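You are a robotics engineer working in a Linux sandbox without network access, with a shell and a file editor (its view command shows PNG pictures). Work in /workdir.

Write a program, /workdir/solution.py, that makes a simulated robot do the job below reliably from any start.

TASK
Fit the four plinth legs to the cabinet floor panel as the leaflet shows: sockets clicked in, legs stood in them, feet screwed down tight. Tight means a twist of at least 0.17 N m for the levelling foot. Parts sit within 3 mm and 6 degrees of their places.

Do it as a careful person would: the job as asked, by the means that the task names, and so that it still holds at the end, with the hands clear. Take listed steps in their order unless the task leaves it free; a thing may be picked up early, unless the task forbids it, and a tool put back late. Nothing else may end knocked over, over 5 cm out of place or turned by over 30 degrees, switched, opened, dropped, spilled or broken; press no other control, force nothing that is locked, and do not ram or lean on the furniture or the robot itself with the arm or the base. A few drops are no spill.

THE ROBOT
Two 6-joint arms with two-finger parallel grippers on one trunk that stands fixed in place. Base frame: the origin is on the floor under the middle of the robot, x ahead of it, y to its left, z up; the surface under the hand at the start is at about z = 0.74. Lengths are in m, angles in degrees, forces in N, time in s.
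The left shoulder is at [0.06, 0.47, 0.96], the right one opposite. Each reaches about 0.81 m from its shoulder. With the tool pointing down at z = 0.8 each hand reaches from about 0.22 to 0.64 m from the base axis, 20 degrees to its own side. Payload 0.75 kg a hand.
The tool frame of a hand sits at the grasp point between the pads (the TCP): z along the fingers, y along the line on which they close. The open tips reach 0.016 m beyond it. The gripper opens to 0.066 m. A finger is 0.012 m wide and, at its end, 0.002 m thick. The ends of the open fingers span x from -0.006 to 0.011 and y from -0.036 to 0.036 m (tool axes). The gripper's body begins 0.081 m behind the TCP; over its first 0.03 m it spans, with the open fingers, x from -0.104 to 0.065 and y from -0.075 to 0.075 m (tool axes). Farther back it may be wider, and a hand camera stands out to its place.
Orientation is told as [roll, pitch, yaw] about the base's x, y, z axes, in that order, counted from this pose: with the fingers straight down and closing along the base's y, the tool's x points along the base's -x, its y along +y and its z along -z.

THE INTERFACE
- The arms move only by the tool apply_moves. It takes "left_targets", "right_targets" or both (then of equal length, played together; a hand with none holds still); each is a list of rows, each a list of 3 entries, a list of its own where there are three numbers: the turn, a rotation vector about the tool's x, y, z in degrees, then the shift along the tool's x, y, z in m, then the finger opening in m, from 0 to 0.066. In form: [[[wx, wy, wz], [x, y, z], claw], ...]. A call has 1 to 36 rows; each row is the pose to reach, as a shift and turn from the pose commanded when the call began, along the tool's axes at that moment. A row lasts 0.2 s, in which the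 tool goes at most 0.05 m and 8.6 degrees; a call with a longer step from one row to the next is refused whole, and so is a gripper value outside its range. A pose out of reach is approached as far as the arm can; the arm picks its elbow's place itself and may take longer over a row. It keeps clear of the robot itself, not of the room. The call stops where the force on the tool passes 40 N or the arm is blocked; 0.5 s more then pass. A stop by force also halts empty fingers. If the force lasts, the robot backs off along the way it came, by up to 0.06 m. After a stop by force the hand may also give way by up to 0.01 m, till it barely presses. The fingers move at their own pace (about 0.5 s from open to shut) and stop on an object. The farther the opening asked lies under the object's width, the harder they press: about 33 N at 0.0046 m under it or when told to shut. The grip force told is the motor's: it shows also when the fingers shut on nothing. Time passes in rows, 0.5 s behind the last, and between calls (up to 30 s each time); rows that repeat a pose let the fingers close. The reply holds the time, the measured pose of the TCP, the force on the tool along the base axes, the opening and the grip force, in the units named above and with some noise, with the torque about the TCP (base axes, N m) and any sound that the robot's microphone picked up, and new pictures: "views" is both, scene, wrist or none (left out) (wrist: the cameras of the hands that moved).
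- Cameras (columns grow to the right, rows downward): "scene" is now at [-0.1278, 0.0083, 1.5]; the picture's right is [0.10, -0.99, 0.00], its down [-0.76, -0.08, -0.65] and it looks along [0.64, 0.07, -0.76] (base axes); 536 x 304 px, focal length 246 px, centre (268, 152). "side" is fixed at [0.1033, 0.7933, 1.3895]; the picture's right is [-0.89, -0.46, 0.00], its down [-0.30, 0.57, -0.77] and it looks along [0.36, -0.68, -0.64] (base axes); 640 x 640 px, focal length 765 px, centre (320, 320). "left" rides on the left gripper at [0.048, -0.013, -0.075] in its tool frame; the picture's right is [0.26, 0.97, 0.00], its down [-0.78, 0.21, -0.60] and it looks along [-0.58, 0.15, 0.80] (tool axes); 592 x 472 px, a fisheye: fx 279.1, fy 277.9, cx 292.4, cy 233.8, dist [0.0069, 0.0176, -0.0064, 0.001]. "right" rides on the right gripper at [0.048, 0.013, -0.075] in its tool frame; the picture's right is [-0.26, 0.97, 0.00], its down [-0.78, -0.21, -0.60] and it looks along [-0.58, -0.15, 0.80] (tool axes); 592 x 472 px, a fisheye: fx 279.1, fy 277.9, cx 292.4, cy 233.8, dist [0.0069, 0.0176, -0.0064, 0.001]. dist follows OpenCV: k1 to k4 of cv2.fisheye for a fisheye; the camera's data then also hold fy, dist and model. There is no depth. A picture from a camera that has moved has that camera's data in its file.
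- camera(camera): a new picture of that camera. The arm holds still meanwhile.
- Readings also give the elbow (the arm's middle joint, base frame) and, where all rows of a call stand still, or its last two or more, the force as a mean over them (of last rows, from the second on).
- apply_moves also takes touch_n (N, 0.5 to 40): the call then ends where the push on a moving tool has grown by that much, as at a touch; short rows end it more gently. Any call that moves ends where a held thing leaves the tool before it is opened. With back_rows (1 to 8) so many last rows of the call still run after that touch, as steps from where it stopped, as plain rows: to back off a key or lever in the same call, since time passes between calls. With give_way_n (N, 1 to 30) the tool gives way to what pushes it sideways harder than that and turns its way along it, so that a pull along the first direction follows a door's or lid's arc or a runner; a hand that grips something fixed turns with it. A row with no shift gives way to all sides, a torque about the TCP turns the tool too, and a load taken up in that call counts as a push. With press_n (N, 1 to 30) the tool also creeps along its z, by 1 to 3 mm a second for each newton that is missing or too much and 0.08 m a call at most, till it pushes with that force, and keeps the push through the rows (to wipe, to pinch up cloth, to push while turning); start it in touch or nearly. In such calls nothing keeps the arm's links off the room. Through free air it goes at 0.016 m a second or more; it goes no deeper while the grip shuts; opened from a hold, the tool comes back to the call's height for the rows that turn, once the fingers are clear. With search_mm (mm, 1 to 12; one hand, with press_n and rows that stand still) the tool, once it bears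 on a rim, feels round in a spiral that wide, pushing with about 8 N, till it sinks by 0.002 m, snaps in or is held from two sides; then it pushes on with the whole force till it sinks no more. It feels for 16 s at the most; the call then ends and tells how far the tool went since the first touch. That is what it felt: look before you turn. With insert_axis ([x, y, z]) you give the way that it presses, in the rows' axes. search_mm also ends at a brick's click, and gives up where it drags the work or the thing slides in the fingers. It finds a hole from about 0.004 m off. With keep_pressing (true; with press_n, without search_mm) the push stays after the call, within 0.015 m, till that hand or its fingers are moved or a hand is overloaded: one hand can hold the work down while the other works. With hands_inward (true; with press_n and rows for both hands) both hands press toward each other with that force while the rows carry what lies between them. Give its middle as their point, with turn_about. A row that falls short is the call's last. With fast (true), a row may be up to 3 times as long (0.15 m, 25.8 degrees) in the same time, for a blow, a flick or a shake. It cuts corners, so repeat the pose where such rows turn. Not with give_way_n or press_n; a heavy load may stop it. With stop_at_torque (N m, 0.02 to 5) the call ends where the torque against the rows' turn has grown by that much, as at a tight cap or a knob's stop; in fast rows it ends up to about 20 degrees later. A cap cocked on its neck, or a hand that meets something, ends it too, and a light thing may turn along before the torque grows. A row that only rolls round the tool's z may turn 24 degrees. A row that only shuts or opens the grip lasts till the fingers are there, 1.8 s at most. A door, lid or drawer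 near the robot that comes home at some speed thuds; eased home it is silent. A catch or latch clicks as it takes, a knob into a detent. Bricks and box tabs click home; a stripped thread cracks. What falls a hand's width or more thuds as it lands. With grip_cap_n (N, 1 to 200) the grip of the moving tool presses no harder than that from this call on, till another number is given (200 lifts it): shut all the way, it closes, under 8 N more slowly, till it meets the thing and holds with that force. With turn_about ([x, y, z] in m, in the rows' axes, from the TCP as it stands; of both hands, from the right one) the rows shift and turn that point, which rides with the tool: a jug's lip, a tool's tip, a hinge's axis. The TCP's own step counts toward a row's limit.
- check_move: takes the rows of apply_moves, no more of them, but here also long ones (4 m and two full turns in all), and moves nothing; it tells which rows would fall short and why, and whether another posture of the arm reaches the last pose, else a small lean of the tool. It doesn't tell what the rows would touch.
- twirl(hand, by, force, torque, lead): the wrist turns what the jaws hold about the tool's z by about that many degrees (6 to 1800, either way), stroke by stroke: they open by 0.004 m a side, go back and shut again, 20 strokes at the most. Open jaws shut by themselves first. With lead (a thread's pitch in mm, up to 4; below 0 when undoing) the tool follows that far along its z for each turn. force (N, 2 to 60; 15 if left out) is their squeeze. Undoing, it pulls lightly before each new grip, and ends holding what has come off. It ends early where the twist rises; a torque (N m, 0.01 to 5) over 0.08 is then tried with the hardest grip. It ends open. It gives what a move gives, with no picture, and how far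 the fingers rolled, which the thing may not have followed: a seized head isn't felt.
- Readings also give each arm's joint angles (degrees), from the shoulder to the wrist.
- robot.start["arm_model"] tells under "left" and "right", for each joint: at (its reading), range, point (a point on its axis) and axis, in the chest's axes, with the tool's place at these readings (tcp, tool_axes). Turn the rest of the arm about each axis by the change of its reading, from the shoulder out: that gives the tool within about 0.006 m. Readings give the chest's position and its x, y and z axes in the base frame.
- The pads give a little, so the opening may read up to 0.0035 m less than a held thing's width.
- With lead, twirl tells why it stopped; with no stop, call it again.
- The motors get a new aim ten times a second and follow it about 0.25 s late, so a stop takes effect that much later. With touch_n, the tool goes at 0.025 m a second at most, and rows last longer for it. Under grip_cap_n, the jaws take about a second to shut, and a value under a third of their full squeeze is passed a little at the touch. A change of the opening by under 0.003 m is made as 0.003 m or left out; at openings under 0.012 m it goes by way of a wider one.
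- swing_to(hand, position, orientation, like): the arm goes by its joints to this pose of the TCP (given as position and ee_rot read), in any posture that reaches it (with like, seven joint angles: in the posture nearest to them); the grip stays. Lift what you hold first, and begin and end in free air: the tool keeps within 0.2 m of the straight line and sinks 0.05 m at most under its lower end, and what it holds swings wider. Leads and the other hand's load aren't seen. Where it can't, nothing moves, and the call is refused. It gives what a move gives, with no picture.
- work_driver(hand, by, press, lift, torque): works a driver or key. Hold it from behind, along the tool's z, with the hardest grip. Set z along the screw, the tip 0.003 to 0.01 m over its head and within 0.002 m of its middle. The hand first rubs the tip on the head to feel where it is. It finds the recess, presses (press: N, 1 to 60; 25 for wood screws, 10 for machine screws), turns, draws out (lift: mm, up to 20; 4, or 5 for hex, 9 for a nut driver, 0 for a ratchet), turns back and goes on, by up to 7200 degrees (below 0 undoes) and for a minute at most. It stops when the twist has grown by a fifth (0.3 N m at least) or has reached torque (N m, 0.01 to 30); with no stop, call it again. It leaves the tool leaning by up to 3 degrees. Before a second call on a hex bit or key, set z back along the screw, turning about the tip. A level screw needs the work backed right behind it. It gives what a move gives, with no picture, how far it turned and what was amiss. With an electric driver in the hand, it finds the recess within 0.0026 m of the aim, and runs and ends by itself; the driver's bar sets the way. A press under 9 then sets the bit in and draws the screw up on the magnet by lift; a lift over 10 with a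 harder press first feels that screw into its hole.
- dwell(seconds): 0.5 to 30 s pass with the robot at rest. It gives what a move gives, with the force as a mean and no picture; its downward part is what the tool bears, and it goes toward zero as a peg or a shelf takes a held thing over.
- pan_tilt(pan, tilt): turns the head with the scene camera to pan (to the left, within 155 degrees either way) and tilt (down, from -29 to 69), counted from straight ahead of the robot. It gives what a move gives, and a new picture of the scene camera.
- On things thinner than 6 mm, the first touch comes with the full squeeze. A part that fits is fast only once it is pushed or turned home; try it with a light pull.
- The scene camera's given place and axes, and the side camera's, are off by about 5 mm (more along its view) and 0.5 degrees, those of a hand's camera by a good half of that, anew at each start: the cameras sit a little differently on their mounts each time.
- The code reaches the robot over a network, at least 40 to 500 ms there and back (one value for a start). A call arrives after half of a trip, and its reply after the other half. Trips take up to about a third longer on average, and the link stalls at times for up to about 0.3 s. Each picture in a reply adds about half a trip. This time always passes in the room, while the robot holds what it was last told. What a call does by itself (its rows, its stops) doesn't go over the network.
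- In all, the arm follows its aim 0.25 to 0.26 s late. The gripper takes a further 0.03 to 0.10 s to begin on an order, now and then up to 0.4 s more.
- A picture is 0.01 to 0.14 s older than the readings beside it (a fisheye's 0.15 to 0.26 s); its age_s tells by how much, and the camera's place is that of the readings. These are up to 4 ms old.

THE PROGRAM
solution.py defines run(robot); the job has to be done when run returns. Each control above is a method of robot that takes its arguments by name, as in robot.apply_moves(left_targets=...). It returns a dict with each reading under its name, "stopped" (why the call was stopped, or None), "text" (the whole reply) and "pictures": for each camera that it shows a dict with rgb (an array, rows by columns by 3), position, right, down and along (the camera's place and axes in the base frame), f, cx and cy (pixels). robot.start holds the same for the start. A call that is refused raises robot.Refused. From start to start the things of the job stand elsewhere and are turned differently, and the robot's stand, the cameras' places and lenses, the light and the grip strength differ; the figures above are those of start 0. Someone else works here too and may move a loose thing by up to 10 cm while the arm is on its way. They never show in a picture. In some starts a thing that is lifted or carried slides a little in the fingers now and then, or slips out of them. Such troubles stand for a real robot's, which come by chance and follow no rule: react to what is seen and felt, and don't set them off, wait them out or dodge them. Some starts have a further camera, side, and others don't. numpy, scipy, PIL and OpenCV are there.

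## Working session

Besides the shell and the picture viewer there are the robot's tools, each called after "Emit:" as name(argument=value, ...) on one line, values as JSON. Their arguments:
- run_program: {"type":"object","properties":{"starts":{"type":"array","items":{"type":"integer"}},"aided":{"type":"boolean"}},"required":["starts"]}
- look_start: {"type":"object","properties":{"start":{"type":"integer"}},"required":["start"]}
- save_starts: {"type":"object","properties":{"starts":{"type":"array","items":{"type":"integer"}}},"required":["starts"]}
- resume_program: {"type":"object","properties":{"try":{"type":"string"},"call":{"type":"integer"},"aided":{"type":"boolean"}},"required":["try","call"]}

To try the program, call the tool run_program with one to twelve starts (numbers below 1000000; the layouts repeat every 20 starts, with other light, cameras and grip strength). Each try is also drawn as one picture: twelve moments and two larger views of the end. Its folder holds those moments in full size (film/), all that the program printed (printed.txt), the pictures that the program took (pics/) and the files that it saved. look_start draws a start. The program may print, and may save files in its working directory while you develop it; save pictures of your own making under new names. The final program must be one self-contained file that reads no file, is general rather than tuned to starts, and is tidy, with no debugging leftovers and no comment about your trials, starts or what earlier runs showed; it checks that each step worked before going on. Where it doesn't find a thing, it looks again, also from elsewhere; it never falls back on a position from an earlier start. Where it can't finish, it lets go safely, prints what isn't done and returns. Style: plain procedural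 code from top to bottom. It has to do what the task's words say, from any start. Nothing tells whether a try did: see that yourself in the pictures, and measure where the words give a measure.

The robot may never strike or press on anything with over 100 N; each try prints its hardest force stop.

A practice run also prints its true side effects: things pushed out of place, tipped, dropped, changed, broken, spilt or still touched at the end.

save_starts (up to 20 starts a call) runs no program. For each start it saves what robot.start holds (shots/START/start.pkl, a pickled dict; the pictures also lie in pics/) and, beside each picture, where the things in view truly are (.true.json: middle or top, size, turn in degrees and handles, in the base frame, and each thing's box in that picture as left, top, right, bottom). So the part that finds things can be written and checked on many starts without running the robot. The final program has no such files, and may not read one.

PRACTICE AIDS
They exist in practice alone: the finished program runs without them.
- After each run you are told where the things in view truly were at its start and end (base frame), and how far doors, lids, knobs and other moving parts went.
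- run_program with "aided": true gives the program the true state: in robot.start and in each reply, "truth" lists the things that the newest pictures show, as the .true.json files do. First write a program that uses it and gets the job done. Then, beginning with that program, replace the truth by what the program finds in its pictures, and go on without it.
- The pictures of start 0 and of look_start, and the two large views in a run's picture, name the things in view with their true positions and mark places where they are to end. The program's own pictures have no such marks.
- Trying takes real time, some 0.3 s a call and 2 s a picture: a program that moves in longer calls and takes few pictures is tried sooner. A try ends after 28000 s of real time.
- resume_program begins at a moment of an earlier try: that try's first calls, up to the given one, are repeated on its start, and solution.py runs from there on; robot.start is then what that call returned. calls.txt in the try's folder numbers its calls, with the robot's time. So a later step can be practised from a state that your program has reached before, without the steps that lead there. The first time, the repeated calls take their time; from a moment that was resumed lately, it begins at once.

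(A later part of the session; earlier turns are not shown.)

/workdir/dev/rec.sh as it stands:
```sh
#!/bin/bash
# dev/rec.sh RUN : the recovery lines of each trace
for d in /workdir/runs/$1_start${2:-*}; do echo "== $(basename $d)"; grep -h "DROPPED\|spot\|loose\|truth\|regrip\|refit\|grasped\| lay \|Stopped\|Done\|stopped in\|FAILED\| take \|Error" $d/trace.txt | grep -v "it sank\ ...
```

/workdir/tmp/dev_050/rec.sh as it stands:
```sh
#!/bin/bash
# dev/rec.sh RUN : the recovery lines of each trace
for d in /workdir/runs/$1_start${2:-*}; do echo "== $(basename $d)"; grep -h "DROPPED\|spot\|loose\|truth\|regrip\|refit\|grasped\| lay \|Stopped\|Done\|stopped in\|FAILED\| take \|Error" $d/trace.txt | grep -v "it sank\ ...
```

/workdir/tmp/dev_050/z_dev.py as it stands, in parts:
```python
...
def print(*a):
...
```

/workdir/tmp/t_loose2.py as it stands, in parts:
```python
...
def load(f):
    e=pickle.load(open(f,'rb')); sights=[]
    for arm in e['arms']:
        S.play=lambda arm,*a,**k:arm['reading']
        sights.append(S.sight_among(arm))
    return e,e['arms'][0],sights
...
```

Emit:
run_program(starts=[132,133,134,135,136,137,138,139,120,121,122,123])

```text
start 132: the program ran to its end; ended at 1619 s after 877 calls; force stops 0; side effects: none; picture: runs/050_start132/film.png
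truly, at the start (base frame, m): cabinet floor panel middle [0.471, 0.016, 0.749], turned -85.0 degrees; plinth leg middle [0.577, 0.414, 0.796], turned -80.0 degrees; plinth leg middle [0.551, -0.274, 0.796], turned -65.0 degrees; plinth leg middle [0.591, 0.333, 0.796], turned -80.0 degrees; plinth leg middle [0.586, -0.348, 0.796], turned -65.0 degrees; leg socket middle [0.409, 0.383, 0.776], turned -80.0 degrees; levelling foot middle [0.493, 0.398, 0.764], turned -80.0 degrees; leg socket middle [0.397, -0.344, 0.776], turned -65.0 degrees; levelling foot middle [0.474, -0.309, 0.764], turned -65.0 degrees; leg socket middle [0.424, 0.303, 0.776], turned -80.0 degrees; levelling foot middle [0.508, 0.318, 0.764], turned -80.0 degrees; leg socket middle [0.431, -0.419, 0.776], turned -65.0 degrees; levelling foot middle [0.508, -0.383, 0.764], turned -65.0 degrees; parts rack middle [0.5, 0.358, 0.754], turned -80.0 degrees; parts rack middle [0.491, -0.346, 0.754], turned -65.0 degrees
truly, at the end (base frame, m): cabinet floor panel middle [0.469, -0.002, 0.749], turned -82.0 degrees; plinth leg middle [0.366, 0.139, 0.816], turned -82.0 degrees; plinth leg middle [0.571, -0.145, 0.816], turned -82.0 degrees; plinth leg middle [0.528, 0.162, 0.816], turned -82.0 degrees; plinth leg middle [0.409, -0.167, 0.816], turned -82.0 degrees; leg socket middle [0.529, 0.162, 0.767], turned -82.0 degrees; levelling foot middle [0.366, 0.139, 0.865], turned -81.0 degrees; leg socket middle [0.409, -0.167, 0.767], turned -82.0 degrees; levelling foot middle [0.571, -0.145, 0.865], turned -82.0 degrees; leg socket middle [0.366, 0.14, 0.767], turned -82.0 degrees; levelling foot middle [0.528, 0.162, 0.865], turned -81.0 degrees; leg socket middle [0.572, -0.145, 0.767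], turned -82.0 degrees; levelling foot middle [0.409, -0.167, 0.865], turned -81.0 degrees; parts rack middle [0.494, 0.361, 0.754], turned -80.0 degrees; parts rack middle [0.485, -0.348, 0.754], turned -65.0 degrees
Done: four sockets are clicked in, four legs stand in them and four feet are tight.

start 133: the program ran to its end; ended at 1871 s after 884 calls; force stops 0; side effects: none; picture: runs/050_start133/film.png
truly, at the start (base frame, m): cabinet floor panel middle [0.542, 0.037, 0.749], turned -93.0 degrees; plinth leg middle [0.562, 0.406, 0.796], turned -105.0 degrees; plinth leg middle [0.589, -0.25, 0.796], turned -78.0 degrees; plinth leg middle [0.541, 0.327, 0.796], turned -105.0 degrees; plinth leg middle [0.606, -0.33, 0.796], turned -78.0 degrees; leg socket middle [0.398, 0.45, 0.776], turned -105.0 degrees; levelling foot middle [0.48, 0.428, 0.764], turned -105.0 degrees; leg socket middle [0.423, -0.286, 0.776], turned -78.0 degrees; levelling foot middle [0.506, -0.268, 0.764], turned -78.0 degrees; leg socket middle [0.377, 0.371, 0.776], turned -105.0 degrees; levelling foot middle [0.459, 0.349, 0.764], turned -105.0 degrees; leg socket middle [0.44, -0.366, 0.776], turned -78.0 degrees; levelling foot middle [0.523, -0.348, 0.764], turned -78.0 degrees; parts rack middle [0.469, 0.389, 0.754], turned -105.0 degrees; parts rack middle [0.514, -0.308, 0.754], turned -78.0 degrees
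truly, at the end (base frame, m): cabinet floor panel middle [0.541, 0.027, 0.749], turned -102.0 degrees; plinth leg middle [0.493, 0.196, 0.816], turned -102.0 degrees; plinth leg middle [0.588, -0.142, 0.816], turned -103.0 degrees; plinth leg middle [0.653, 0.161, 0.816], turned -102.0 degrees; plinth leg middle [0.428, -0.107, 0.816], turned -102.0 degrees; leg socket middle [0.654, 0.161, 0.767], turned -102.0 degrees; levelling foot middle [0.493, 0.196, 0.865], turned -103.0 degrees; leg socket middle [0.428, -0.107, 0.767], turned -102.0 degrees; levelling foot middle [0.588, -0.142, 0.865], turned -72.0 degrees; leg socket middle [0.493, 0.196, 0.767], turned -102.0 degrees; levelling foot middle [0.653, 0.161, 0.865], turned -102.0 degrees; leg socket middle [0.588, -0.142, 0.767], turned -103.0 degrees; levelling foot middle [0.428, -0.107, 0.865], turned -73.0 degrees; parts rack middle [0.462, 0.39, 0.754], turned -105.0 degrees; parts rack middle [0.508, -0.31, 0.754], turned -79.0 degrees
Done: four sockets are clicked in, four legs stand in them and four feet are tight.

start 134: the program ran to its end; ended at 1778 s after 857 calls; force stops 0; side effects: none; picture: runs/050_start134/film.png
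truly, at the start (base frame, m): cabinet floor panel middle [0.507, 0.057, 0.749], turned -82.0 degrees; plinth leg middle [0.556, 0.46, 0.796], turned -91.0 degrees; plinth leg middle [0.563, -0.256, 0.796], turned -95.0 degrees; plinth leg middle [0.555, 0.378, 0.796], turned -91.0 degrees; plinth leg middle [0.555, -0.337, 0.796], turned -95.0 degrees; leg socket middle [0.386, 0.462, 0.776], turned -91.0 degrees; levelling foot middle [0.471, 0.461, 0.764], turned -91.0 degrees; leg socket middle [0.394, -0.24, 0.776], turned -95.0 degrees; levelling foot middle [0.479, -0.248, 0.764], turned -95.0 degrees; leg socket middle [0.385, 0.38, 0.776], turned -91.0 degrees; levelling foot middle [0.47, 0.379, 0.764], turned -91.0 degrees; leg socket middle [0.386, -0.321, 0.776], turned -95.0 degrees; levelling foot middle [0.471, -0.329, 0.764], turned -95.0 degrees; parts rack middle [0.471, 0.42, 0.754], turned -91.0 degrees; parts rack middle [0.475, -0.289, 0.754], turned -95.0 degrees
truly, at the end (base frame, m): cabinet floor panel middle [0.502, 0.036, 0.749], turned -105.0 degrees; plinth leg middle [0.463, 0.207, 0.816], turned -104.0 degrees; plinth leg middle [0.541, -0.135, 0.816], turned -105.0 degrees; plinth leg middle [0.621, 0.165, 0.816], turned -105.0 degrees; plinth leg middle [0.383, -0.092, 0.816], turned -105.0 degrees; leg socket middle [0.621, 0.165, 0.767], turned -105.0 degrees; levelling foot middle [0.463, 0.207, 0.865], turned -105.0 degrees; leg socket middle [0.383, -0.093, 0.767], turned -105.0 degrees; levelling foot middle [0.541, -0.135, 0.865], turned -105.0 degrees; leg socket middle [0.463, 0.207, 0.767], turned -104.0 degrees; levelling foot middle [0.621, 0.165, 0.865], turned -104.0 degrees; leg socket middle [0.541, -0.135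, 0.767], turned -105.0 degrees; levelling foot middle [0.383, -0.092, 0.865], turned -104.0 degrees; parts rack middle [0.464, 0.421, 0.754], turned -91.0 degrees; parts rack middle [0.465, -0.293, 0.754], turned -95.0 degrees
Done: four sockets are clicked in, four legs stand in them and four feet are tight.

start 135: the program ran to its end; ended at 1564 s after 858 calls; force stops 0; side effects: none; picture: runs/050_start135/film.png
truly, at the start (base frame, m): cabinet floor panel middle [0.501, 0.049, 0.749], turned -82.0 degrees; plinth leg middle [0.584, 0.453, 0.796], turned -92.0 degrees; plinth leg middle [0.567, -0.305, 0.796], turned -97.0 degrees; plinth leg middle [0.582, 0.371, 0.796], turned -92.0 degrees; plinth leg middle [0.557, -0.386, 0.796], turned -97.0 degrees; leg socket middle [0.415, 0.457, 0.776], turned -92.0 degrees; levelling foot middle [0.499, 0.455, 0.764], turned -92.0 degrees; leg socket middle [0.398, -0.284, 0.776], turned -97.0 degrees; levelling foot middle [0.482, -0.295, 0.764], turned -97.0 degrees; leg socket middle [0.412, 0.375, 0.776], turned -92.0 degrees; levelling foot middle [0.497, 0.373, 0.764], turned -92.0 degrees; leg socket middle [0.388, -0.366, 0.776], turned -97.0 degrees; levelling foot middle [0.472, -0.376, 0.764], turned -97.0 degrees; parts rack middle [0.498, 0.414, 0.754], turned -92.0 degrees; parts rack middle [0.477, -0.335, 0.754], turned -97.0 degrees
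truly, at the end (base frame, m): cabinet floor panel middle [0.499, 0.039, 0.749], turned -104.0 degrees; plinth leg middle [0.458, 0.209, 0.816], turned -104.0 degrees; plinth leg middle [0.539, -0.131, 0.816], turned -106.0 degrees; plinth leg middle [0.616, 0.169, 0.816], turned -104.0 degrees; plinth leg middle [0.381, -0.09, 0.816], turned -104.0 degrees; leg socket middle [0.617, 0.169, 0.767], turned -104.0 degrees; levelling foot middle [0.458, 0.209, 0.865], turned -104.0 degrees; leg socket middle [0.381, -0.091, 0.767], turned -104.0 degrees; levelling foot middle [0.539, -0.131, 0.865], turned -104.0 degrees; leg socket middle [0.458, 0.21, 0.767], turned -104.0 degrees; levelling foot middle [0.616, 0.169, 0.865], turned -104.0 degrees; leg socket middle [0.54, -0.131, 0.767], turned -106.0 degrees; levelling foot middle [0.381, -0.09, 0.865], turned -104.0 degrees; parts rack middle [0.49, 0.415, 0.754], turned -92.0 degrees; parts rack middle [0.47, -0.337, 0.754], turned -97.0 degrees
Done: four sockets are clicked in, four legs stand in them and four feet are tight.

start 136: the program ran to its end; ended at 1612 s after 849 calls; force stops 0; side effects: none; picture: runs/050_start136/film.png
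truly, at the start (base frame, m): cabinet floor panel middle [0.534, 0.072, 0.749], turned -88.0 degrees; plinth leg middle [0.533, 0.461, 0.796], turned -83.0 degrees; plinth leg middle [0.588, -0.247, 0.796], turned -68.0 degrees; plinth leg middle [0.542, 0.379, 0.796], turned -83.0 degrees; plinth leg middle [0.619, -0.322, 0.796], turned -68.0 degrees; leg socket middle [0.364, 0.441, 0.776], turned -83.0 degrees; levelling foot middle [0.448, 0.451, 0.764], turned -83.0 degrees; leg socket middle [0.431, -0.311, 0.776], turned -68.0 degrees; levelling foot middle [0.51, -0.279, 0.764], turned -68.0 degrees; leg socket middle [0.373, 0.36, 0.776], turned -83.0 degrees; levelling foot middle [0.458, 0.369, 0.764], turned -83.0 degrees; leg socket middle [0.462, -0.387, 0.776], turned -68.0 degrees; levelling foot middle [0.541, -0.355, 0.764], turned -68.0 degrees; parts rack middle [0.453, 0.41, 0.754], turned -83.0 degrees; parts rack middle [0.525, -0.317, 0.754], turned -68.0 degrees
truly, at the end (base frame, m): cabinet floor panel middle [0.545, 0.048, 0.749], turned -75.0 degrees; plinth leg middle [0.427, 0.177, 0.816], turned -75.0 degrees; plinth leg middle [0.664, -0.081, 0.816], turned -76.0 degrees; plinth leg middle [0.585, 0.219, 0.816], turned -75.0 degrees; plinth leg middle [0.505, -0.122, 0.816], turned -75.0 degrees; leg socket middle [0.585, 0.219, 0.767], turned -75.0 degrees; levelling foot middle [0.427, 0.177, 0.865], turned -75.0 degrees; leg socket middle [0.505, -0.122, 0.767], turned -75.0 degrees; levelling foot middle [0.664, -0.081, 0.865], turned -75.0 degrees; leg socket middle [0.427, 0.178, 0.767], turned -75.0 degrees; levelling foot middle [0.585, 0.219, 0.865], turned -75.0 degrees; leg socket middle [0.664, -0.081, 0.767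], turned -76.0 degrees; levelling foot middle [0.505, -0.122, 0.865], turned -75.0 degrees; parts rack middle [0.448, 0.411, 0.754], turned -83.0 degrees; parts rack middle [0.515, -0.321, 0.754], turned -68.0 degrees
Done: four sockets are clicked in, four legs stand in them and four feet are tight.

start 137: the program ran to its end; ended at 1593 s after 831 calls; force stops 0; side effects: none; picture: runs/050_start137/film.png
truly, at the start (base frame, m): cabinet floor panel middle [0.532, 0.059, 0.749], turned -93.0 degrees; plinth leg middle [0.589, 0.442, 0.796], turned -86.0 degrees; plinth leg middle [0.589, -0.239, 0.796], turned -83.0 degrees; plinth leg middle [0.594, 0.36, 0.796], turned -86.0 degrees; plinth leg middle [0.598, -0.321, 0.796], turned -83.0 degrees; leg socket middle [0.42, 0.431, 0.776], turned -86.0 degrees; levelling foot middle [0.504, 0.436, 0.764], turned -86.0 degrees; leg socket middle [0.42, -0.259, 0.776], turned -83.0 degrees; levelling foot middle [0.504, -0.249, 0.764], turned -83.0 degrees; leg socket middle [0.425, 0.349, 0.776], turned -86.0 degrees; levelling foot middle [0.51, 0.354, 0.764], turned -86.0 degrees; leg socket middle [0.429, -0.34, 0.776], turned -83.0 degrees; levelling foot middle [0.514, -0.33, 0.764], turned -83.0 degrees; parts rack middle [0.507, 0.395, 0.754], turned -86.0 degrees; parts rack middle [0.509, -0.29, 0.754], turned -83.0 degrees; leaflet middle [0.801, 0.155, 0.873], turned -93.0 degrees
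truly, at the end (base frame, m): cabinet floor panel middle [0.515, 0.037, 0.749], turned -102.0 degrees; plinth leg middle [0.467, 0.205, 0.816], turned -102.0 degrees; plinth leg middle [0.563, -0.131, 0.816], turned -102.0 degrees; plinth leg middle [0.627, 0.172, 0.816], turned -101.0 degrees; plinth leg middle [0.403, -0.097, 0.816], turned -102.0 degrees; leg socket middle [0.627, 0.172, 0.767], turned -101.0 degrees; levelling foot middle [0.467, 0.205, 0.865], turned -72.0 degrees; leg socket middle [0.403, -0.098, 0.767], turned -102.0 degrees; levelling foot middle [0.563, -0.131, 0.865], turned -72.0 degrees; leg socket middle [0.467, 0.206, 0.767], turned -102.0 degrees; levelling foot middle [0.627, 0.172, 0.865], turned -72.0 degrees; leg socket middle [0.564, -0.132, 0.767], turned -102.0 degrees; levelling foot middle [0.403, -0.097, 0.865], turned -72.0 degrees; parts rack middle [0.499, 0.396, 0.754], turned -87.0 degrees; parts rack middle [0.497, -0.293, 0.754], turned -84.0 degrees
Done: four sockets are clicked in, four legs stand in them and four feet are tight.

start 138: the program ran to its end; ended at 1593 s after 844 calls; force stops 0; side effects: none; picture: runs/050_start138/film.png
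truly, at the start (base frame, m): cabinet floor panel middle [0.479, 0.067, 0.749], turned -89.0 degrees; plinth leg middle [0.529, 0.435, 0.796], turned -107.0 degrees; plinth leg middle [0.565, -0.285, 0.796], turned -102.0 degrees; plinth leg middle [0.504, 0.356, 0.796], turned -107.0 degrees; plinth leg middle [0.548, -0.365, 0.796], turned -102.0 degrees; leg socket middle [0.366, 0.485, 0.776], turned -107.0 degrees; levelling foot middle [0.448, 0.46, 0.764], turned -107.0 degrees; leg socket middle [0.399, -0.249, 0.776], turned -102.0 degrees; levelling foot middle [0.482, -0.267, 0.764], turned -102.0 degrees; leg socket middle [0.342, 0.407, 0.776], turned -107.0 degrees; levelling foot middle [0.423, 0.382, 0.764], turned -107.0 degrees; leg socket middle [0.382, -0.329, 0.776], turned -102.0 degrees; levelling foot middle [0.465, -0.347, 0.764], turned -102.0 degrees; parts rack middle [0.435, 0.421, 0.754], turned -107.0 degrees
truly, at the end (base frame, m): cabinet floor panel middle [0.474, 0.045, 0.749], turned -104.0 degrees; plinth leg middle [0.433, 0.215, 0.816], turned -104.0 degrees; plinth leg middle [0.515, -0.125, 0.816], turned -104.0 degrees; plinth leg middle [0.591, 0.175, 0.816], turned -104.0 degrees; plinth leg middle [0.356, -0.084, 0.816], turned -104.0 degrees; leg socket middle [0.592, 0.175, 0.767], turned -104.0 degrees; levelling foot middle [0.433, 0.215, 0.865], turned -104.0 degrees; leg socket middle [0.357, -0.085, 0.767], turned -104.0 degrees; levelling foot middle [0.515, -0.125, 0.865], turned -104.0 degrees; leg socket middle [0.433, 0.216, 0.767], turned -104.0 degrees; levelling foot middle [0.591, 0.175, 0.865], turned -104.0 degrees; leg socket middle [0.516, -0.125, 0.767], turned -104.0 degrees; levelling foot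 middle [0.356, -0.084, 0.865], turned -102.0 degrees; parts rack middle [0.43, 0.421, 0.754], turned -107.0 degrees; parts rack middle [0.469, -0.309, 0.754], turned -101.0 degrees
Done: four sockets are clicked in, four legs stand in them and four feet are tight.

start 139: the program ran to its end; ended at 1516 s after 810 calls; force stops 0; side effects: none; picture: runs/050_start139/film.png
truly, at the start (base frame, m): cabinet floor panel middle [0.478, 0.042, 0.749], turned -92.0 degrees; plinth leg middle [0.52, 0.45, 0.796], turned -103.0 degrees; plinth leg middle [0.653, -0.305, 0.796], turned -103.0 degrees; plinth leg middle [0.503, 0.37, 0.796], turned -103.0 degrees; plinth leg middle [0.634, -0.385, 0.796], turned -103.0 degrees; leg socket middle [0.355, 0.487, 0.776], turned -103.0 degrees; levelling foot middle [0.437, 0.468, 0.764], turned -103.0 degrees; leg socket middle [0.488, -0.266, 0.776], turned -103.0 degrees; levelling foot middle [0.57, -0.285, 0.764], turned -103.0 degrees; leg socket middle [0.337, 0.407, 0.776], turned -103.0 degrees; levelling foot middle [0.42, 0.388, 0.764], turned -103.0 degrees; leg socket middle [0.469, -0.346, 0.776], turned -103.0 degrees; levelling foot middle [0.552, -0.365, 0.764], turned -103.0 degrees; parts rack middle [0.429, 0.428, 0.754], turned -103.0 degrees; parts rack middle [0.561, -0.325, 0.754], turned -103.0 degrees
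truly, at the end (base frame, m): cabinet floor panel middle [0.481, 0.056, 0.749], turned -105.0 degrees; plinth leg middle [0.443, 0.227, 0.816], turned -105.0 degrees; plinth leg middle [0.519, -0.115, 0.816], turned -106.0 degrees; plinth leg middle [0.601, 0.184, 0.816], turned -105.0 degrees; plinth leg middle [0.361, -0.072, 0.816], turned -105.0 degrees; leg socket middle [0.601, 0.184, 0.767], turned -105.0 degrees; levelling foot middle [0.443, 0.227, 0.865], turned -105.0 degrees; leg socket middle [0.361, -0.072, 0.767], turned -105.0 degrees; levelling foot middle [0.519, -0.115, 0.865], turned -105.0 degrees; leg socket middle [0.443, 0.227, 0.767], turned -105.0 degrees; levelling foot middle [0.601, 0.184, 0.865], turned -105.0 degrees; leg socket middle [0.52, -0.115, 0.767], turned -106.0 degrees; levelling foot middle [0.361, -0.072, 0.865], turned -103.0 degrees; parts rack middle [0.419, 0.43, 0.754], turned -103.0 degrees; parts rack middle [0.552, -0.328, 0.754], turned -103.0 degrees
Done: four sockets are clicked in, four legs stand in them and four feet are tight.

start 120: the program ran to its end; ended at 1627 s after 850 calls; force stops 0; side effects: none; picture: runs/050_start120/film.png
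truly, at the start (base frame, m): cabinet floor panel middle [0.529, 0.057, 0.749], turned -81.0 degrees; plinth leg middle [0.558, 0.435, 0.796], turned -107.0 degrees; plinth leg middle [0.542, -0.249, 0.796], turned -77.0 degrees; plinth leg middle [0.534, 0.357, 0.796], turned -107.0 degrees; plinth leg middle [0.56, -0.329, 0.796], turned -77.0 degrees; leg socket middle [0.396, 0.485, 0.776], turned -107.0 degrees; levelling foot middle [0.477, 0.46, 0.764], turned -107.0 degrees; leg socket middle [0.376, -0.287, 0.776], turned -77.0 degrees; levelling foot middle [0.459, -0.268, 0.764], turned -77.0 degrees; leg socket middle [0.371, 0.407, 0.776], turned -107.0 degrees; levelling foot middle [0.452, 0.382, 0.764], turned -107.0 degrees; leg socket middle [0.394, -0.367, 0.776], turned -77.0 degrees; levelling foot middle [0.477, -0.348, 0.764], turned -77.0 degrees; parts rack middle [0.465, 0.421, 0.754], turned -107.0 degrees; parts rack middle [0.468, -0.308, 0.754], turned -77.0 degrees
truly, at the end (base frame, m): cabinet floor panel middle [0.52, 0.028, 0.749], turned -103.0 degrees; plinth leg middle [0.473, 0.197, 0.816], turned -102.0 degrees; plinth leg middle [0.565, -0.142, 0.816], turned -43.0 degrees; plinth leg middle [0.633, 0.161, 0.816], turned -103.0 degrees; plinth leg middle [0.405, -0.105, 0.816], turned -43.0 degrees; leg socket middle [0.634, 0.161, 0.767], turned -103.0 degrees; levelling foot middle [0.473, 0.197, 0.865], turned -102.0 degrees; leg socket middle [0.405, -0.105, 0.767], turned -103.0 degrees; levelling foot middle [0.565, -0.142, 0.865], turned -73.0 degrees; leg socket middle [0.474, 0.197, 0.767], turned -102.0 degrees; levelling foot middle [0.633, 0.161, 0.865], turned -103.0 degrees; leg socket middle [0.565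, -0.142, 0.767], turned -103.0 degrees; levelling foot middle [0.405, -0.105, 0.865], turned -73.0 degrees; parts rack middle [0.459, 0.422, 0.754], turned -107.0 degrees; parts rack middle [0.458, -0.313, 0.754], turned -77.0 degrees
Done: four sockets are clicked in, four legs stand in them and four feet are tight.

start 121: the program ran to its end; ended at 1580 s after 871 calls; force stops 0; side effects: none; picture: runs/050_start121/film.png
truly, at the start (base frame, m): cabinet floor panel middle [0.505, 0.046, 0.749], turned -81.0 degrees; plinth leg middle [0.596, 0.421, 0.796], turned -113.0 degrees; plinth leg middle [0.667, -0.264, 0.796], turned -78.0 degrees; plinth leg middle [0.564, 0.345, 0.796], turned -113.0 degrees; plinth leg middle [0.684, -0.344, 0.796], turned -78.0 degrees; leg socket middle [0.44, 0.488, 0.776], turned -113.0 degrees; levelling foot middle [0.518, 0.454, 0.764], turned -113.0 degrees; leg socket middle [0.5, -0.3, 0.776], turned -78.0 degrees; levelling foot middle [0.583, -0.282, 0.764], turned -78.0 degrees; leg socket middle [0.408, 0.413, 0.776], turned -113.0 degrees; levelling foot middle [0.486, 0.379, 0.764], turned -113.0 degrees; leg socket middle [0.518, -0.38, 0.776], turned -78.0 degrees; levelling foot middle [0.601, -0.362, 0.764], turned -78.0 degrees; parts rack middle [0.502, 0.417, 0.754], turned -113.0 degrees
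truly, at the end (base frame, m): cabinet floor panel middle [0.503, 0.041, 0.749], turned -105.0 degrees; plinth leg middle [0.462, 0.211, 0.816], turned -104.0 degrees; plinth leg middle [0.543, -0.13, 0.816], turned -105.0 degrees; plinth leg middle [0.621, 0.17, 0.816], turned -105.0 degrees; plinth leg middle [0.384, -0.088, 0.816], turned -105.0 degrees; leg socket middle [0.621, 0.17, 0.767], turned -105.0 degrees; levelling foot middle [0.462, 0.211, 0.865], turned -104.0 degrees; leg socket middle [0.385, -0.089, 0.767], turned -105.0 degrees; levelling foot middle [0.543, -0.13, 0.865], turned -75.0 degrees; leg socket middle [0.463, 0.211, 0.767], turned -104.0 degrees; levelling foot middle [0.621, 0.17, 0.865], turned -105.0 degrees; leg socket middle [0.543, -0.13, 0.767], turned -105.0 degrees; levelling foot middle [0.384, -0.088, 0.865], turned -74.0 degrees; parts rack middle [0.5, 0.417, 0.754], turned -113.0 degrees
Done: four sockets are clicked in, four legs stand in them and four feet are tight.

start 122: the program ran to its end; ended at 1741 s after 844 calls; force stops 0; side effects: none; picture: runs/050_start122/film.png
truly, at the start (base frame, m): cabinet floor panel middle [0.506, 0.053, 0.749], turned -92.0 degrees; plinth leg middle [0.631, 0.46, 0.796], turned -82.0 degrees; plinth leg middle [0.564, -0.33, 0.796], turned -115.0 degrees; plinth leg middle [0.643, 0.379, 0.796], turned -82.0 degrees; plinth leg middle [0.53, -0.404, 0.796], turned -115.0 degrees; leg socket middle [0.463, 0.436, 0.776], turned -82.0 degrees; levelling foot middle [0.547, 0.448, 0.764], turned -82.0 degrees; leg socket middle [0.41, -0.258, 0.776], turned -115.0 degrees; levelling foot middle [0.487, -0.294, 0.764], turned -115.0 degrees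; leg socket middle [0.475, 0.355, 0.776], turned -82.0 degrees; levelling foot middle [0.559, 0.367, 0.764], turned -82.0 degrees; leg socket middle [0.376, -0.333, 0.776], turned -115.0 degrees; levelling foot middle [0.453, -0.369, 0.764], turned -115.0 degrees; parts rack middle [0.553, 0.407, 0.754], turned -82.0 degrees
truly, at the end (base frame, m): cabinet floor panel middle [0.501, 0.043, 0.749], turned -105.0 degrees; plinth leg middle [0.461, 0.213, 0.816], turned -105.0 degrees; plinth leg middle [0.541, -0.128, 0.816], turned -105.0 degrees; plinth leg middle [0.619, 0.172, 0.816], turned -104.0 degrees; plinth leg middle [0.383, -0.086, 0.816], turned -105.0 degrees; leg socket middle [0.62, 0.172, 0.767], turned -104.0 degrees; levelling foot middle [0.461, 0.213, 0.865], turned -74.0 degrees; leg socket middle [0.383, -0.086, 0.767], turned -105.0 degrees; levelling foot middle [0.541, -0.128, 0.865], turned -105.0 degrees; leg socket middle [0.461, 0.214, 0.767], turned -105.0 degrees; levelling foot middle [0.619, 0.172, 0.865], turned -75.0 degrees; leg socket middle [0.541, -0.128, 0.767], turned -105.0 degrees; levelling foot middle [0.383, -0.086, 0.865], turned -105.0 degrees; parts rack middle [0.46, -0.336, 0.754], turned -113.0 degrees; parts rack middle [0.547, 0.409, 0.754], turned -82.0 degrees
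Done: four sockets are clicked in, four legs stand in them and four feet are tight.

start 123: the program ran to its end; ended at 1496 s after 823 calls; force stops 0; side effects: none; picture: runs/050_start123/film.png
truly, at the start (base frame, m): cabinet floor panel middle [0.463, 0.045, 0.749], turned -94.0 degrees; plinth leg middle [0.553, 0.471, 0.796], turned -78.0 degrees; plinth leg middle [0.59, -0.283, 0.796], turned -83.0 degrees; plinth leg middle [0.57, 0.39, 0.796], turned -78.0 degrees; plinth leg middle [0.6, -0.364, 0.796], turned -83.0 degrees; leg socket middle [0.386, 0.435, 0.776], turned -78.0 degrees; levelling foot middle [0.47, 0.453, 0.764], turned -78.0 degrees; leg socket middle [0.421, -0.303, 0.776], turned -83.0 degrees; levelling foot middle [0.505, -0.293, 0.764], turned -83.0 degrees; leg socket middle [0.403, 0.355, 0.776], turned -78.0 degrees; levelling foot middle [0.486, 0.373, 0.764], turned -78.0 degrees; leg socket middle [0.431, -0.384, 0.776], turned -83.0 degrees; levelling foot middle [0.515, -0.374, 0.764], turned -83.0 degrees; parts rack middle [0.478, 0.413, 0.754], turned -78.0 degrees
truly, at the end (base frame, m): cabinet floor panel middle [0.462, 0.041, 0.749], turned -106.0 degrees; plinth leg middle [0.426, 0.212, 0.816], turned -46.0 degrees; plinth leg middle [0.498, -0.13, 0.816], turned -107.0 degrees; plinth leg middle [0.584, 0.167, 0.816], turned -106.0 degrees; plinth leg middle [0.341, -0.085, 0.816], turned -106.0 degrees; leg socket middle [0.584, 0.167, 0.767], turned -106.0 degrees; levelling foot middle [0.426, 0.212, 0.865], turned -76.0 degrees; leg socket middle [0.341, -0.085, 0.767], turned -106.0 degrees; levelling foot middle [0.498, -0.13, 0.865], turned -77.0 degrees; leg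 socket middle [0.427, 0.213, 0.767], turned -106.0 degrees; levelling foot middle [0.584, 0.167, 0.865], turned -77.0 degrees; leg socket middle [0.498, -0.131, 0.767], turned -107.0 degrees; levelling foot middle [0.341, -0.085, 0.865], turned -74.0 degrees; parts rack middle [0.471, 0.415, 0.754], turned -79.0 degrees; parts rack middle [0.501, -0.336, 0.754], turned -83.0 degrees
Done: four sockets are clicked in, four legs stand in them and four feet are tight.
```

```bash
cd /workdir && python3 dev/ev.py 050 | grep -v "moved panel" | cut -c1-200 | head -70
```

```text
== 050_start120 ['Done: four sockets are clicked in, four legs stand in them and four feet are tight.']
 108 R  held socket [0.6 -0.1 2.7] [0.0 1.8 0.4] 44 1.00 1 35.80 
 371 L  held leg [-1.4 0.1 0.2] [-2.9 1.6 -6.7] 101 0.98 1 32.30 
 382 L    move 10 [0.0 0.0 0.0] [10, [0.372, 0.009, 0.928], 4] -> [371.5 222.2 848.3] [-0.9 -23.0 -1.7] F [-2.3 2.5 10.9] g 32.30 the left tool went since the first touch: [-0.0002, -0.0004, -0.0009]
 415 R  held leg [3.0 0.1 -1.7] [0.1 -1.9 -2.5] 112 0.95 1 32.70 
 427 R    move 10 [0.0 0.0 0.0] [10, [0.312, -0.009, 0.95], 4] -> [294.5 -65.4 848.4] [1.4 -19.0 4.0] F [-0.1 -3.4 7.8] g 32.30 the right tool went since the first touch: [-0.0002, 0.0, -0.0008]
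== 050_start121 ['Done: four sockets are clicked in, four legs stand in them and four feet are tight.']
== 050_start122 ['Done: four sockets are clicked in, four legs stand in them and four feet are tight.']
 358 L  held leg [0.5 0.5 -1.0] [-2.1 -2.6 -6.0] 111 0.95 1 32.50 
== 050_start123 ['Done: four sockets are clicked in, four legs stand in them and four feet are tight.']
== 050_start132 ['Done: four sockets are clicked in, four legs stand in them and four feet are tight.']
     heard 60 thud
  60 L    move 4 [4.5 -2.2 89.6]  -> [415.5 157.8 834.0] [-0.1 -0.3 4.7] F [0.6 0.0 0.5] g 0.00 heard: thud | stopped in row 4 (left hand): the held thing left the tool
== 050_start133 ['Done: four sockets are clicked in, four legs stand in them and four feet are tight.']
 324 R  held leg [0.9 -0.2 3.5] [0.3 -0.6 0.5] 107 0.98 1 33.00 
 376 L    move 10 [0.0 0.0 0.0] [10, [0.321, -0.005, 0.947], 4] -> [373.2 225.0 870.0] [1.4 -19.5 8.1] F [1.6 0.7 10.3] g 32.40 the left tool went since the first touch: [-0.0091, -0.0022, -0.0008]
 384 L  held leg [2.1 -0.0 -1.3] [-1.4 -11.1 -1.9] 83 0.86 7 32.40 
 398 L    move 10 [0.0 0.0 0.0] [10, [0.13, 0.011, 0.992], 4] -> [388.1 227.2 871.9] [-1.3 -9.3 0.8] F [0.9 1.8 8.4] g 32.30 the left tool went since the first touch: [-0.001, 0.0003, -0.0008]
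== 050_start134 ['Done: four sockets are clicked in, four legs stand in them and four feet are tight.']
 331 R  held leg [-0.3 -0.1 -0.4] [-2.6 -0.4 -7.8] 111 0.96 1 32.30 
== 050_start135 ['Done: four sockets are clicked in, four legs stand in them and four feet are tight.']
 380 L    move 10 [0.0 0.0 0.0] [10, [0.322, -0.002, 0.947], 4] -> [379.2 238.9 848.4] [-2.0 -16.7 -15.1] F [-10.7 3.8 10.5] g 32.40 the left tool went since the first touch: [0.0033, -0.0004, -0.0051
== 050_start136 ['Done: four sockets are clicked in, four legs stand in them and four feet are tight.']
 294 L    move 10 [0.0 0.0 0.0] [10, [0.331, 0.005, 0.943], 4] -> [430.2 179.2 868.1] [1.2 -20.1 10.4] F [-1.6 1.8 10.0] g 32.80 the left tool went since the first touch: [-0.0092, -0.001, -0.0017]
 302 L  held leg [1.7 0.1 -1.2] [1.3 -10.6 3.3] 94 0.95 7 32.50 
== 050_start137 ['Done: four sockets are clicked in, four legs stand in them and four feet are tight.']
 193 L  held socket [0.6 0.1 2.7] [-0.0 2.4 -0.1] 42 1.00 1 35.70 
 234 R  held socket [-0.0 -0.1 2.8] [-0.0 2.9 -0.0] 43 1.00 1 35.70 
 404 R  held leg [-0.1 -0.2 -0.8] [2.7 -0.3 7.9] 105 0.96 1 32.30 
== 050_start138 ['Done: four sockets are clicked in, four legs stand in them and four feet are tight.']
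 107 R  held socket [0.5 -0.1 3.9] [-0.0 3.0 -0.0] 44 1.00 1 36.00 
 120 R    move 10 [0.0 0.0 0.0] [10, [0.052, -0.001, 0.999], 4] -> [390.6 -91.9 787.2] [1.3 -4.8 0.6] F [5.6 -1.2 9.8] g 36.00 the right tool went since the first touch: [-0.0072, -0.0036, 0.0002]
== 050_start139 ['Done: four sockets are clicked in, four legs stand in them and four feet are tight.']
```

View /workdir/runs/050_start133/film.png

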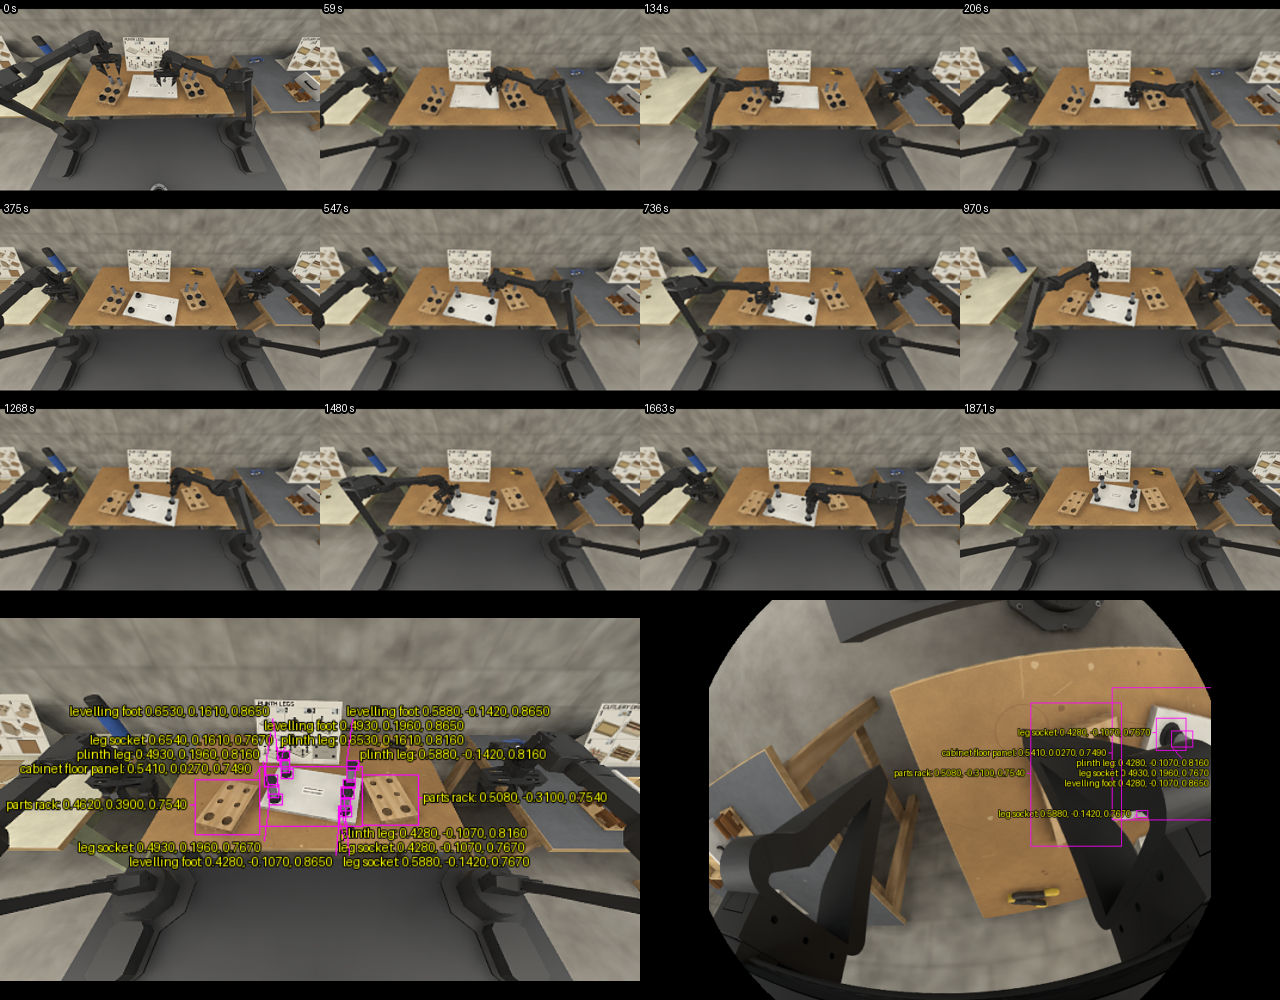

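```bash
cd /workdir && dev/rec.sh 050 132 200; grep -l "left the tool" runs/0[34]*/trace.txt | while read f; do echo $f; grep -m2 -B3 "left the tool" $f | cut -c1-150 | grep "take\|left the tool\|held"; done | head -30
```

```text
== 050_start132
  60 L    move 4 [4.5 -2.2 89.6]  -> [415.5 157.8 834.0] [-0.1 -0.3 4.7] F [0.6 0.0 0.5] g 0.00 heard: thud | stopped in row 4 (left hand): the held thing left the tool
  60 L DROPPED socket <415.5 157.8 834.0 yaw 4.7 lean 179.6>
  81 L  loose socket <410.3 105.8 769.4 yaw -171.9 lean 23.8> 0.97 [(195, 24), (194, 24), (134, 24), (132, 24), (58, 176), (58, 177)]
  82 L  regrip True in part <0.0 0.0 24.0 yaw 180.0 lean 180.0> tool <400.7 104.4 791.3 yaw 8.1 lean 156.2> [1.9 -23.8 8.0]
 308 L  grasped [-1.3 1.1 -0.8] [-0.1 0.3 0.1] 33.00
 350 R  grasped [-2.9 0.9 -0.6] [0.2 0.5 0.0] 32.50
 391 L  grasped [-1.5 -0.8 -0.6] [0.2 0.1 0.3] 33.00
 434 R  grasped [-0.4 0.7 0.5] [0.0 -0.2 -0.2] 32.50
 478 L  grasped [1.6 -1.6 1.4] [0.3 -0.2 0.2] 50.30
 566 R  grasped [0.5 0.6 0.9] [-0.2 0.0 -0.3] 50.00
 674 L  grasped [3.3 -0.1 2.4] [0.2 -0.5 -0.3] 50.30
 774 R  grasped [1.2 -1.0 1.5] [0.1 -0.2 -0.1] 50.00
Done: four sockets are clicked in, four legs stand in them and four feet are tight.
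runs/033_start35/trace.txt
  94 R take socket 1 (-1, -1) [0.0 -0.0 0.0]
  99 R    move 2 [-2.9 0.8 -23.1]  -> [397.3 -284.6 816.1] [-0.6 0.6 -7.7] F [0.4 0.3 -0.9] g 0.00 stopped in row 2 (right hand): the held thing left 
runs/037_start59/trace.txt
 219 R take socket -1 (1, -1) [0.0 -0.0 0.0]
 225 R    move 4 [0.0 0.0 0.0]  -> [461.5 -348.8 791.0] [0.1 0.7 -14.1] F [-0.5 0.3 -0.5] g 36.10 stopped in row 4 (right hand): the held thing left t
runs/038_start66/trace.txt
 446 L take foot -1 (1, 1) [-0.0 -0.0 -15.0]
runs/046_start106/trace.txt
  96 R take socket 1 (-1, -1) [0.0 -0.0 0.0]
 105 R    move 4 [6.1 4.9 91.2]  -> [393.9 -78.2 833.7] [-0.1 -0.5 -11.0] F [1.4 0.5 0.7] g 0.00 heard: thud | stopped in row 4 (right hand): the held
```

```bash
cd /workdir && dev/rec.sh 049 0 210 | tail -32; dev/rec.sh 049 3 210 | tail -14
```

```text
 307 -    truth leg socket [0.469, -0.088, 0.778] -19.00 0 [0.758, 0.797]
 308 R  regrip True in part <0.0 0.0 24.0 yaw -0.0 lean 180.0> tool <462.7 -76.5 791.4 yaw -47.3 lean 178.9> [-1.0 -0.5 -47.3]
 463 L DROPPED socket <441.6 378.0 916.3 yaw -17.5 lean 178.9>
 484 L  loose socket <462.4 405.1 786.2 yaw 97.3 lean 30.1> 0.80 [(143, 30), (141, 30), (131, 30), (97, 30), (93, 30), (37, 38)]
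 484 -    truth leg socket [0.472, 0.409, 0.794] -173.00 30 [0.763, 0.826]
 485 L  regrip True in part <0.0 0.0 24.0 yaw -120.0 lean 170.0> tool <474.2 407.4 806.9 yaw -18.5 lean 157.6> [-13.2 18.2 -20.5]
 546 R DROPPED socket <421.2 -241.7 918.1 yaw 14.9 lean 179.8>
 568 R  loose socket <406.7 -242.8 778.6 yaw -167.5 lean 24.5> 0.87 [(148, 25), (148, 25), (116, 24), (115, 23), (106, 23), (106, 24)]
 568 -    truth leg socket [0.406, -0.254, 0.787] -78.00 24 [0.758, 0.816]
 569 R  regrip True in part <0.0 0.0 24.0 yaw 180.0 lean 180.0> tool <396.9 -244.5 800.4 yaw 12.5 lean 155.5> [1.6 -24.5 12.6]
 575 R   refit <406.2 -243.6 779.3 yaw -167.0 lean 24.1> 0.74
 578 R   refit <406.1 -243.4 779.4 yaw -167.2 lean 24.1> 0.75
 632 L  grasped [-0.5 0.6 -0.1] [-0.0 -0.0 0.2] 32.40
 638 L DROPPED leg <530.6 248.1 993.0 yaw 0.5 lean 159.3>
 658 L  loose leg <554.3 240.6 758.4 yaw 56.0 lean 90.9> 0.87 [(341, 91), (334, 91), (135, 97), (78, 94), (-104, 0), (-105, 0)]
 658 -    truth plinth leg [0.592, 0.289, 0.757] -34.00 90 [0.737, 0.777]
 659 L  regrip False in part <-11.8 0.0 55.4 yaw -0.0 lean 50.0> tool <586.2 286.0 769.2 yaw 56.0 lean 140.5> [24.4 -32.9 51.7]
 675 L  grasped [-0.8 -1.0 -4.6] [0.4 -0.3 0.7] 32.60
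 682 L  lay 90 <382.5 212.0 785.7 yaw 90.8 lean 140.3> [31.3 -30.9 86.8]
 687 L    move 2 [6.7 0.8 10.0]  -> [383.0 210.1 808.4] [31.2 -31.9 86.7] F [0.9 -2.4 1.6] g 32.00 stopped in row 2 (left hand): the force on the tool passed its limit at 43 N (the readings are from after the s
 689 L    move 2 [12.0 1.9 17.6]  -> [383.8 209.7 807.6] [30.8 -32.1 86.7] F [1.7 -2.7 1.1] g 32.00 stopped in row 2 (left hand): the force on the tool passed its limit at 44 N (the readings are from after the 
 711 L  loose leg <382.7 132.6 776.4 yaw 72.9 lean 92.5> 0.94 [(345, 92), (329, 92), (188, 94), (152, 94), (-99, 0), (-116, 0)]
 711 -    truth plinth leg [0.406, 0.187, 0.775] -14.00 90 [0.755, 0.795]
 712 L  regrip False in part <-8.0 0.0 44.0 yaw -0.0 lean 90.0> tool <397.1 174.6 782.3 yaw 72.9 lean 165.7> [10.5 11.1 72.8]
 723 L  grasped [0.3 0.6 0.3] [0.0 0.1 -0.2] 32.20
 729 L  lay 90 <382.6 195.6 783.4 yaw 89.8 lean 179.9> [0.1 -0.1 89.8]
 759 L  loose leg <502.8 207.0 758.7 yaw 6.5 lean 3.2> 0.39 [(-91, 3), (-97, 3), (-102, 3), (-108, 3), (-130, 0), (-130, 0)]
 772 L  loose leg <342.8 240.7 762.8 yaw 112.9 lean 3.6> 0.47 [(-30, 4), (-45, 4), (-51, 4), (-86, 4), (-88, 90), (-94, 2)]
 784 L  loose leg <354.9 228.6 759.2 yaw -71.8 lean 0.7> 0.39 [(-65, 1), (-68, 1), (-71, 0), (-71, 0), (-89, 90), (-92, 1)]
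 784 -    truth plinth leg [0.394, 0.212, 0.775] -19.00 90 [0.751, 0.799]
 796 L  loose leg <533.6 181.8 763.0 yaw -14.1> 0.23 [(-126, 0), (-127, 0), (-128, 0), (-137, 0), (-137, 0), (-142, 0)]
Stopped: a fallen leg is not to be found. 
 374 L DROPPED socket <515.5 267.2 917.8 yaw 14.8 lean 177.1>
 395 L  loose socket <559.9 334.5 754.0 yaw 123.4 lean 0.6> 0.86 [(145, 1), (143, 1), (140, 1), (139, 1), (85, 8), (68, 176)]
 395 -    truth leg socket [0.545, 0.314, 0.759] 92.00 0 [0.74, 0.779]
 396 L  regrip True in part <0.0 0.0 24.0 yaw -0.0 lean 180.0> tool <560.1 334.5 778.0 yaw 123.4 lean 179.4> [0.6 0.3 123.4]
 401 L   refit <558.1 332.0 750.9 yaw 123.7 lean 0.7> 0.66
 404 L   refit <557.3 331.7 751.2 yaw 123.5 lean 0.7> 0.68
 479 R DROPPED socket <438.8 -392.5 911.4 yaw 5.6 lean 179.8>
 499 R  loose socket <441.7 -388.3 765.9 yaw 5.5 lean 1.1> 0.96 [(149, 1), (149, 1), (148, 1), (148, 1), (147, 1), (135, 1)]
 499 -    truth leg socket [0.43, -0.386, 0.776] -83.00 0 [0.757, 0.796]
 500 R  regrip True in part <0.0 0.0 24.0 yaw -0.0 lean 180.0> tool <441.8 -387.8 789.9 yaw 5.5 lean 178.9> [-1.1 0.4 5.5]
 557 L  grasped [-0.0 -0.5 0.2] [0.3 -0.1 -0.3] 32.80
 563 L DROPPED leg <563.8 321.5 992.7 yaw 12.2 lean 158.0>
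 583 L  loose leg <683.5 200.2 760.7 yaw 52.9 lean 90.8> 0.87 [(342, 91), (337, 90), (173, 91), (112, 96), (109, 96), (-57, 90)]
 583 -    truth plinth leg [0.7, 0.219, 0.757] 142.00 90 [0.737, 0.777]
```

```bash
cd /workdir && dev/rec.sh 049 9 220 | tail -5; cat dev/replay.py tmp/sub.py; python3 - <<'E'
import pickle
L=pickle.load(open('runs/049_start9/log.pkl','rb'))
print(L[0][2]['arm_model']['left']['range'], L[0][2]['arm_model']['right']['range'])
E
```

```text
== 049_start9
  59 L DROPPED socket <439.4 331.0 911.4 yaw 5.5 lean 179.4>
  80 L  loose socket <444.4 349.7 771.1 yaw 129.6 lean 52.3> 0.92 [(165, 52), (163, 52), (154, 52), (72, 51), (15, 112), (2, 116)]
  80 -    truth leg socket [0.448, 0.35, 0.777] -65.00 52 [0.734, 0.82]
"""python3 dev/replay.py RUN [--now] [CALL[,CALL..] ...] : replays a run's log through its (or the present) program and draws the fits at those calls."""
import sys, pickle, types, cv2, numpy as np
sys.path.insert(0, '/workdir/dev')
from mont import mont
class Done(BaseException): pass
def replay(run, now=False, upto=None, quiet=False, moves=False, keep=(), hook=None):
    L = pickle.load(open(f'/workdir/runs/{run}/log.pkl', 'rb'))
    import os
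    numbers = sorted({int(f.split('_')[0]) for f in os.listdir(f'/workdir/runs/{run}/pics') if f.endswith('.png')})
    index = dict(zip([i for i, l in enumerate(L) if l[2].get('pictures')], numbers))
    def full(i):
        r = dict(L[i][2])
        if r.get('pictures'):
            r['pictures'] = {c: dict(p, rgb=cv2.imread(f'/workdir/runs/{run}/pics/{index[i]:03d}_{c}.png')[..., ::-1]) for c, p in r['pictures'].items()}
        return r
    class Robot:
        class Refused(Exception): pass
        def __init__(s): s.start = full(0); s.i = 0
        def __getattr__(s, name):
            def call(**kw):
                s.i += 1
                if s.i >= len(L) or (upto and s.i > upto): raise Done()
                if L[s.i][0] != name or L[s.i][1].get('views') != kw.get('views'): print('DIVERGED at', s.i, name, L[s.i][0]); raise Done()
                return full(s.i)
            return call
    m = types.ModuleType('sol')
    exec(compile(open('/workdir/solution.py' if now else f'/workdir/runs/{run}/solution.py').read(), 'sol', 'exec'), m.__dict__)
    m.MARK['replay'] = True; m.MARK['moves'] = moves; m.MARK['keep'] = keep
    keeper = m.trace_fit
    m.trace_fit = lambda *a: keeper(*a) if m.MARK['calls'] in keep else None
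    if quiet: m.say = lambda *a: None
    if hook: hook(m)
    try: m.run(Robot())
    except Done: pass
    return m, L
def draw(m, fits, zoom=2, gamma=0.6):
    view = fits[0][1]
    im = (255 * (view['rgb'][..., ::-1] / 255.) ** gamma).astype(np.uint8)
    im = cv2.resize(im, None, fx=zoom, fy=zoom, interpolation=cv2.INTER_CUBIC)
    for _, view, rows, targets, weight, err, frame in fits:
        for q, w, e in zip(m.pixels(view, m.carry(frame, rows[:, :3])), weight, err):
            cv2.circle(im, tuple(int(v) for v in ((q + 0.5) * zoom - 0.5) * 16), 8 * zoom, (255, 0, 0) if w == 0 else (0, 255, 0) if abs(e) < 1 else (0, 0, 255), -1, cv2.LINE_AA, 4)
    return im
if __name__ == '__main__':
    args = [a for a in sys.argv[2:] if not a.startswith('--')]
    calls = [int(a) for a in args]
    m, L = replay(sys.argv[1], '--now' in sys.argv, max(calls) if calls else None, quiet='--say' not in sys.argv and bool(calls), moves='--moves' in sys.argv, keep=calls)
    ims = []
    for c in calls:
        fits = [f for f in m.FITS if f[0] == c]
        if '--last' in sys.argv: fits = fits[-1:]
        if '--crop' in sys.argv: ims.append(draw(m, fits, 3)[240:1080, 450:1350])
        else: ims.append(draw(m, fits, 2))
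    if ims: mont(ims, 1 if len(ims) == 1 else 2 if len(ims) <= 4 else 3, '/workdir/tmp/m.png', 1.0 if len(ims) == 1 else 0.62 if len(ims) <= 4 else 0.5, calls)
def sub(f,a,b,n=1):
    s=open(f).read(); assert s.count(a)>=1,(f,a); assert n is None or s.count(a)==n,(f,a,s.count(a)); open(f,'w').write(s.replace(a,b))
def between(f,a,b,new):
    s=open(f).read(); i=s.index(a); j=s.index(b,i) if b else len(s); open(f,'w').write(s[:i]+new+s[j:])
[[-175.0, 175.0], [-104.0, 70.0], [0.0, 0.0], [2.0, 178.0], [-175.0, 175.0], [-105.0, 126.0], [-175.0, 175.0]] [[-175.0, 175.0], [-104.0, 70.0], [0.0, 0.0], [2.0, 178.0], [-175.0, 175.0], [-105.0, 126.0], [-175.0, 175.0]]
```

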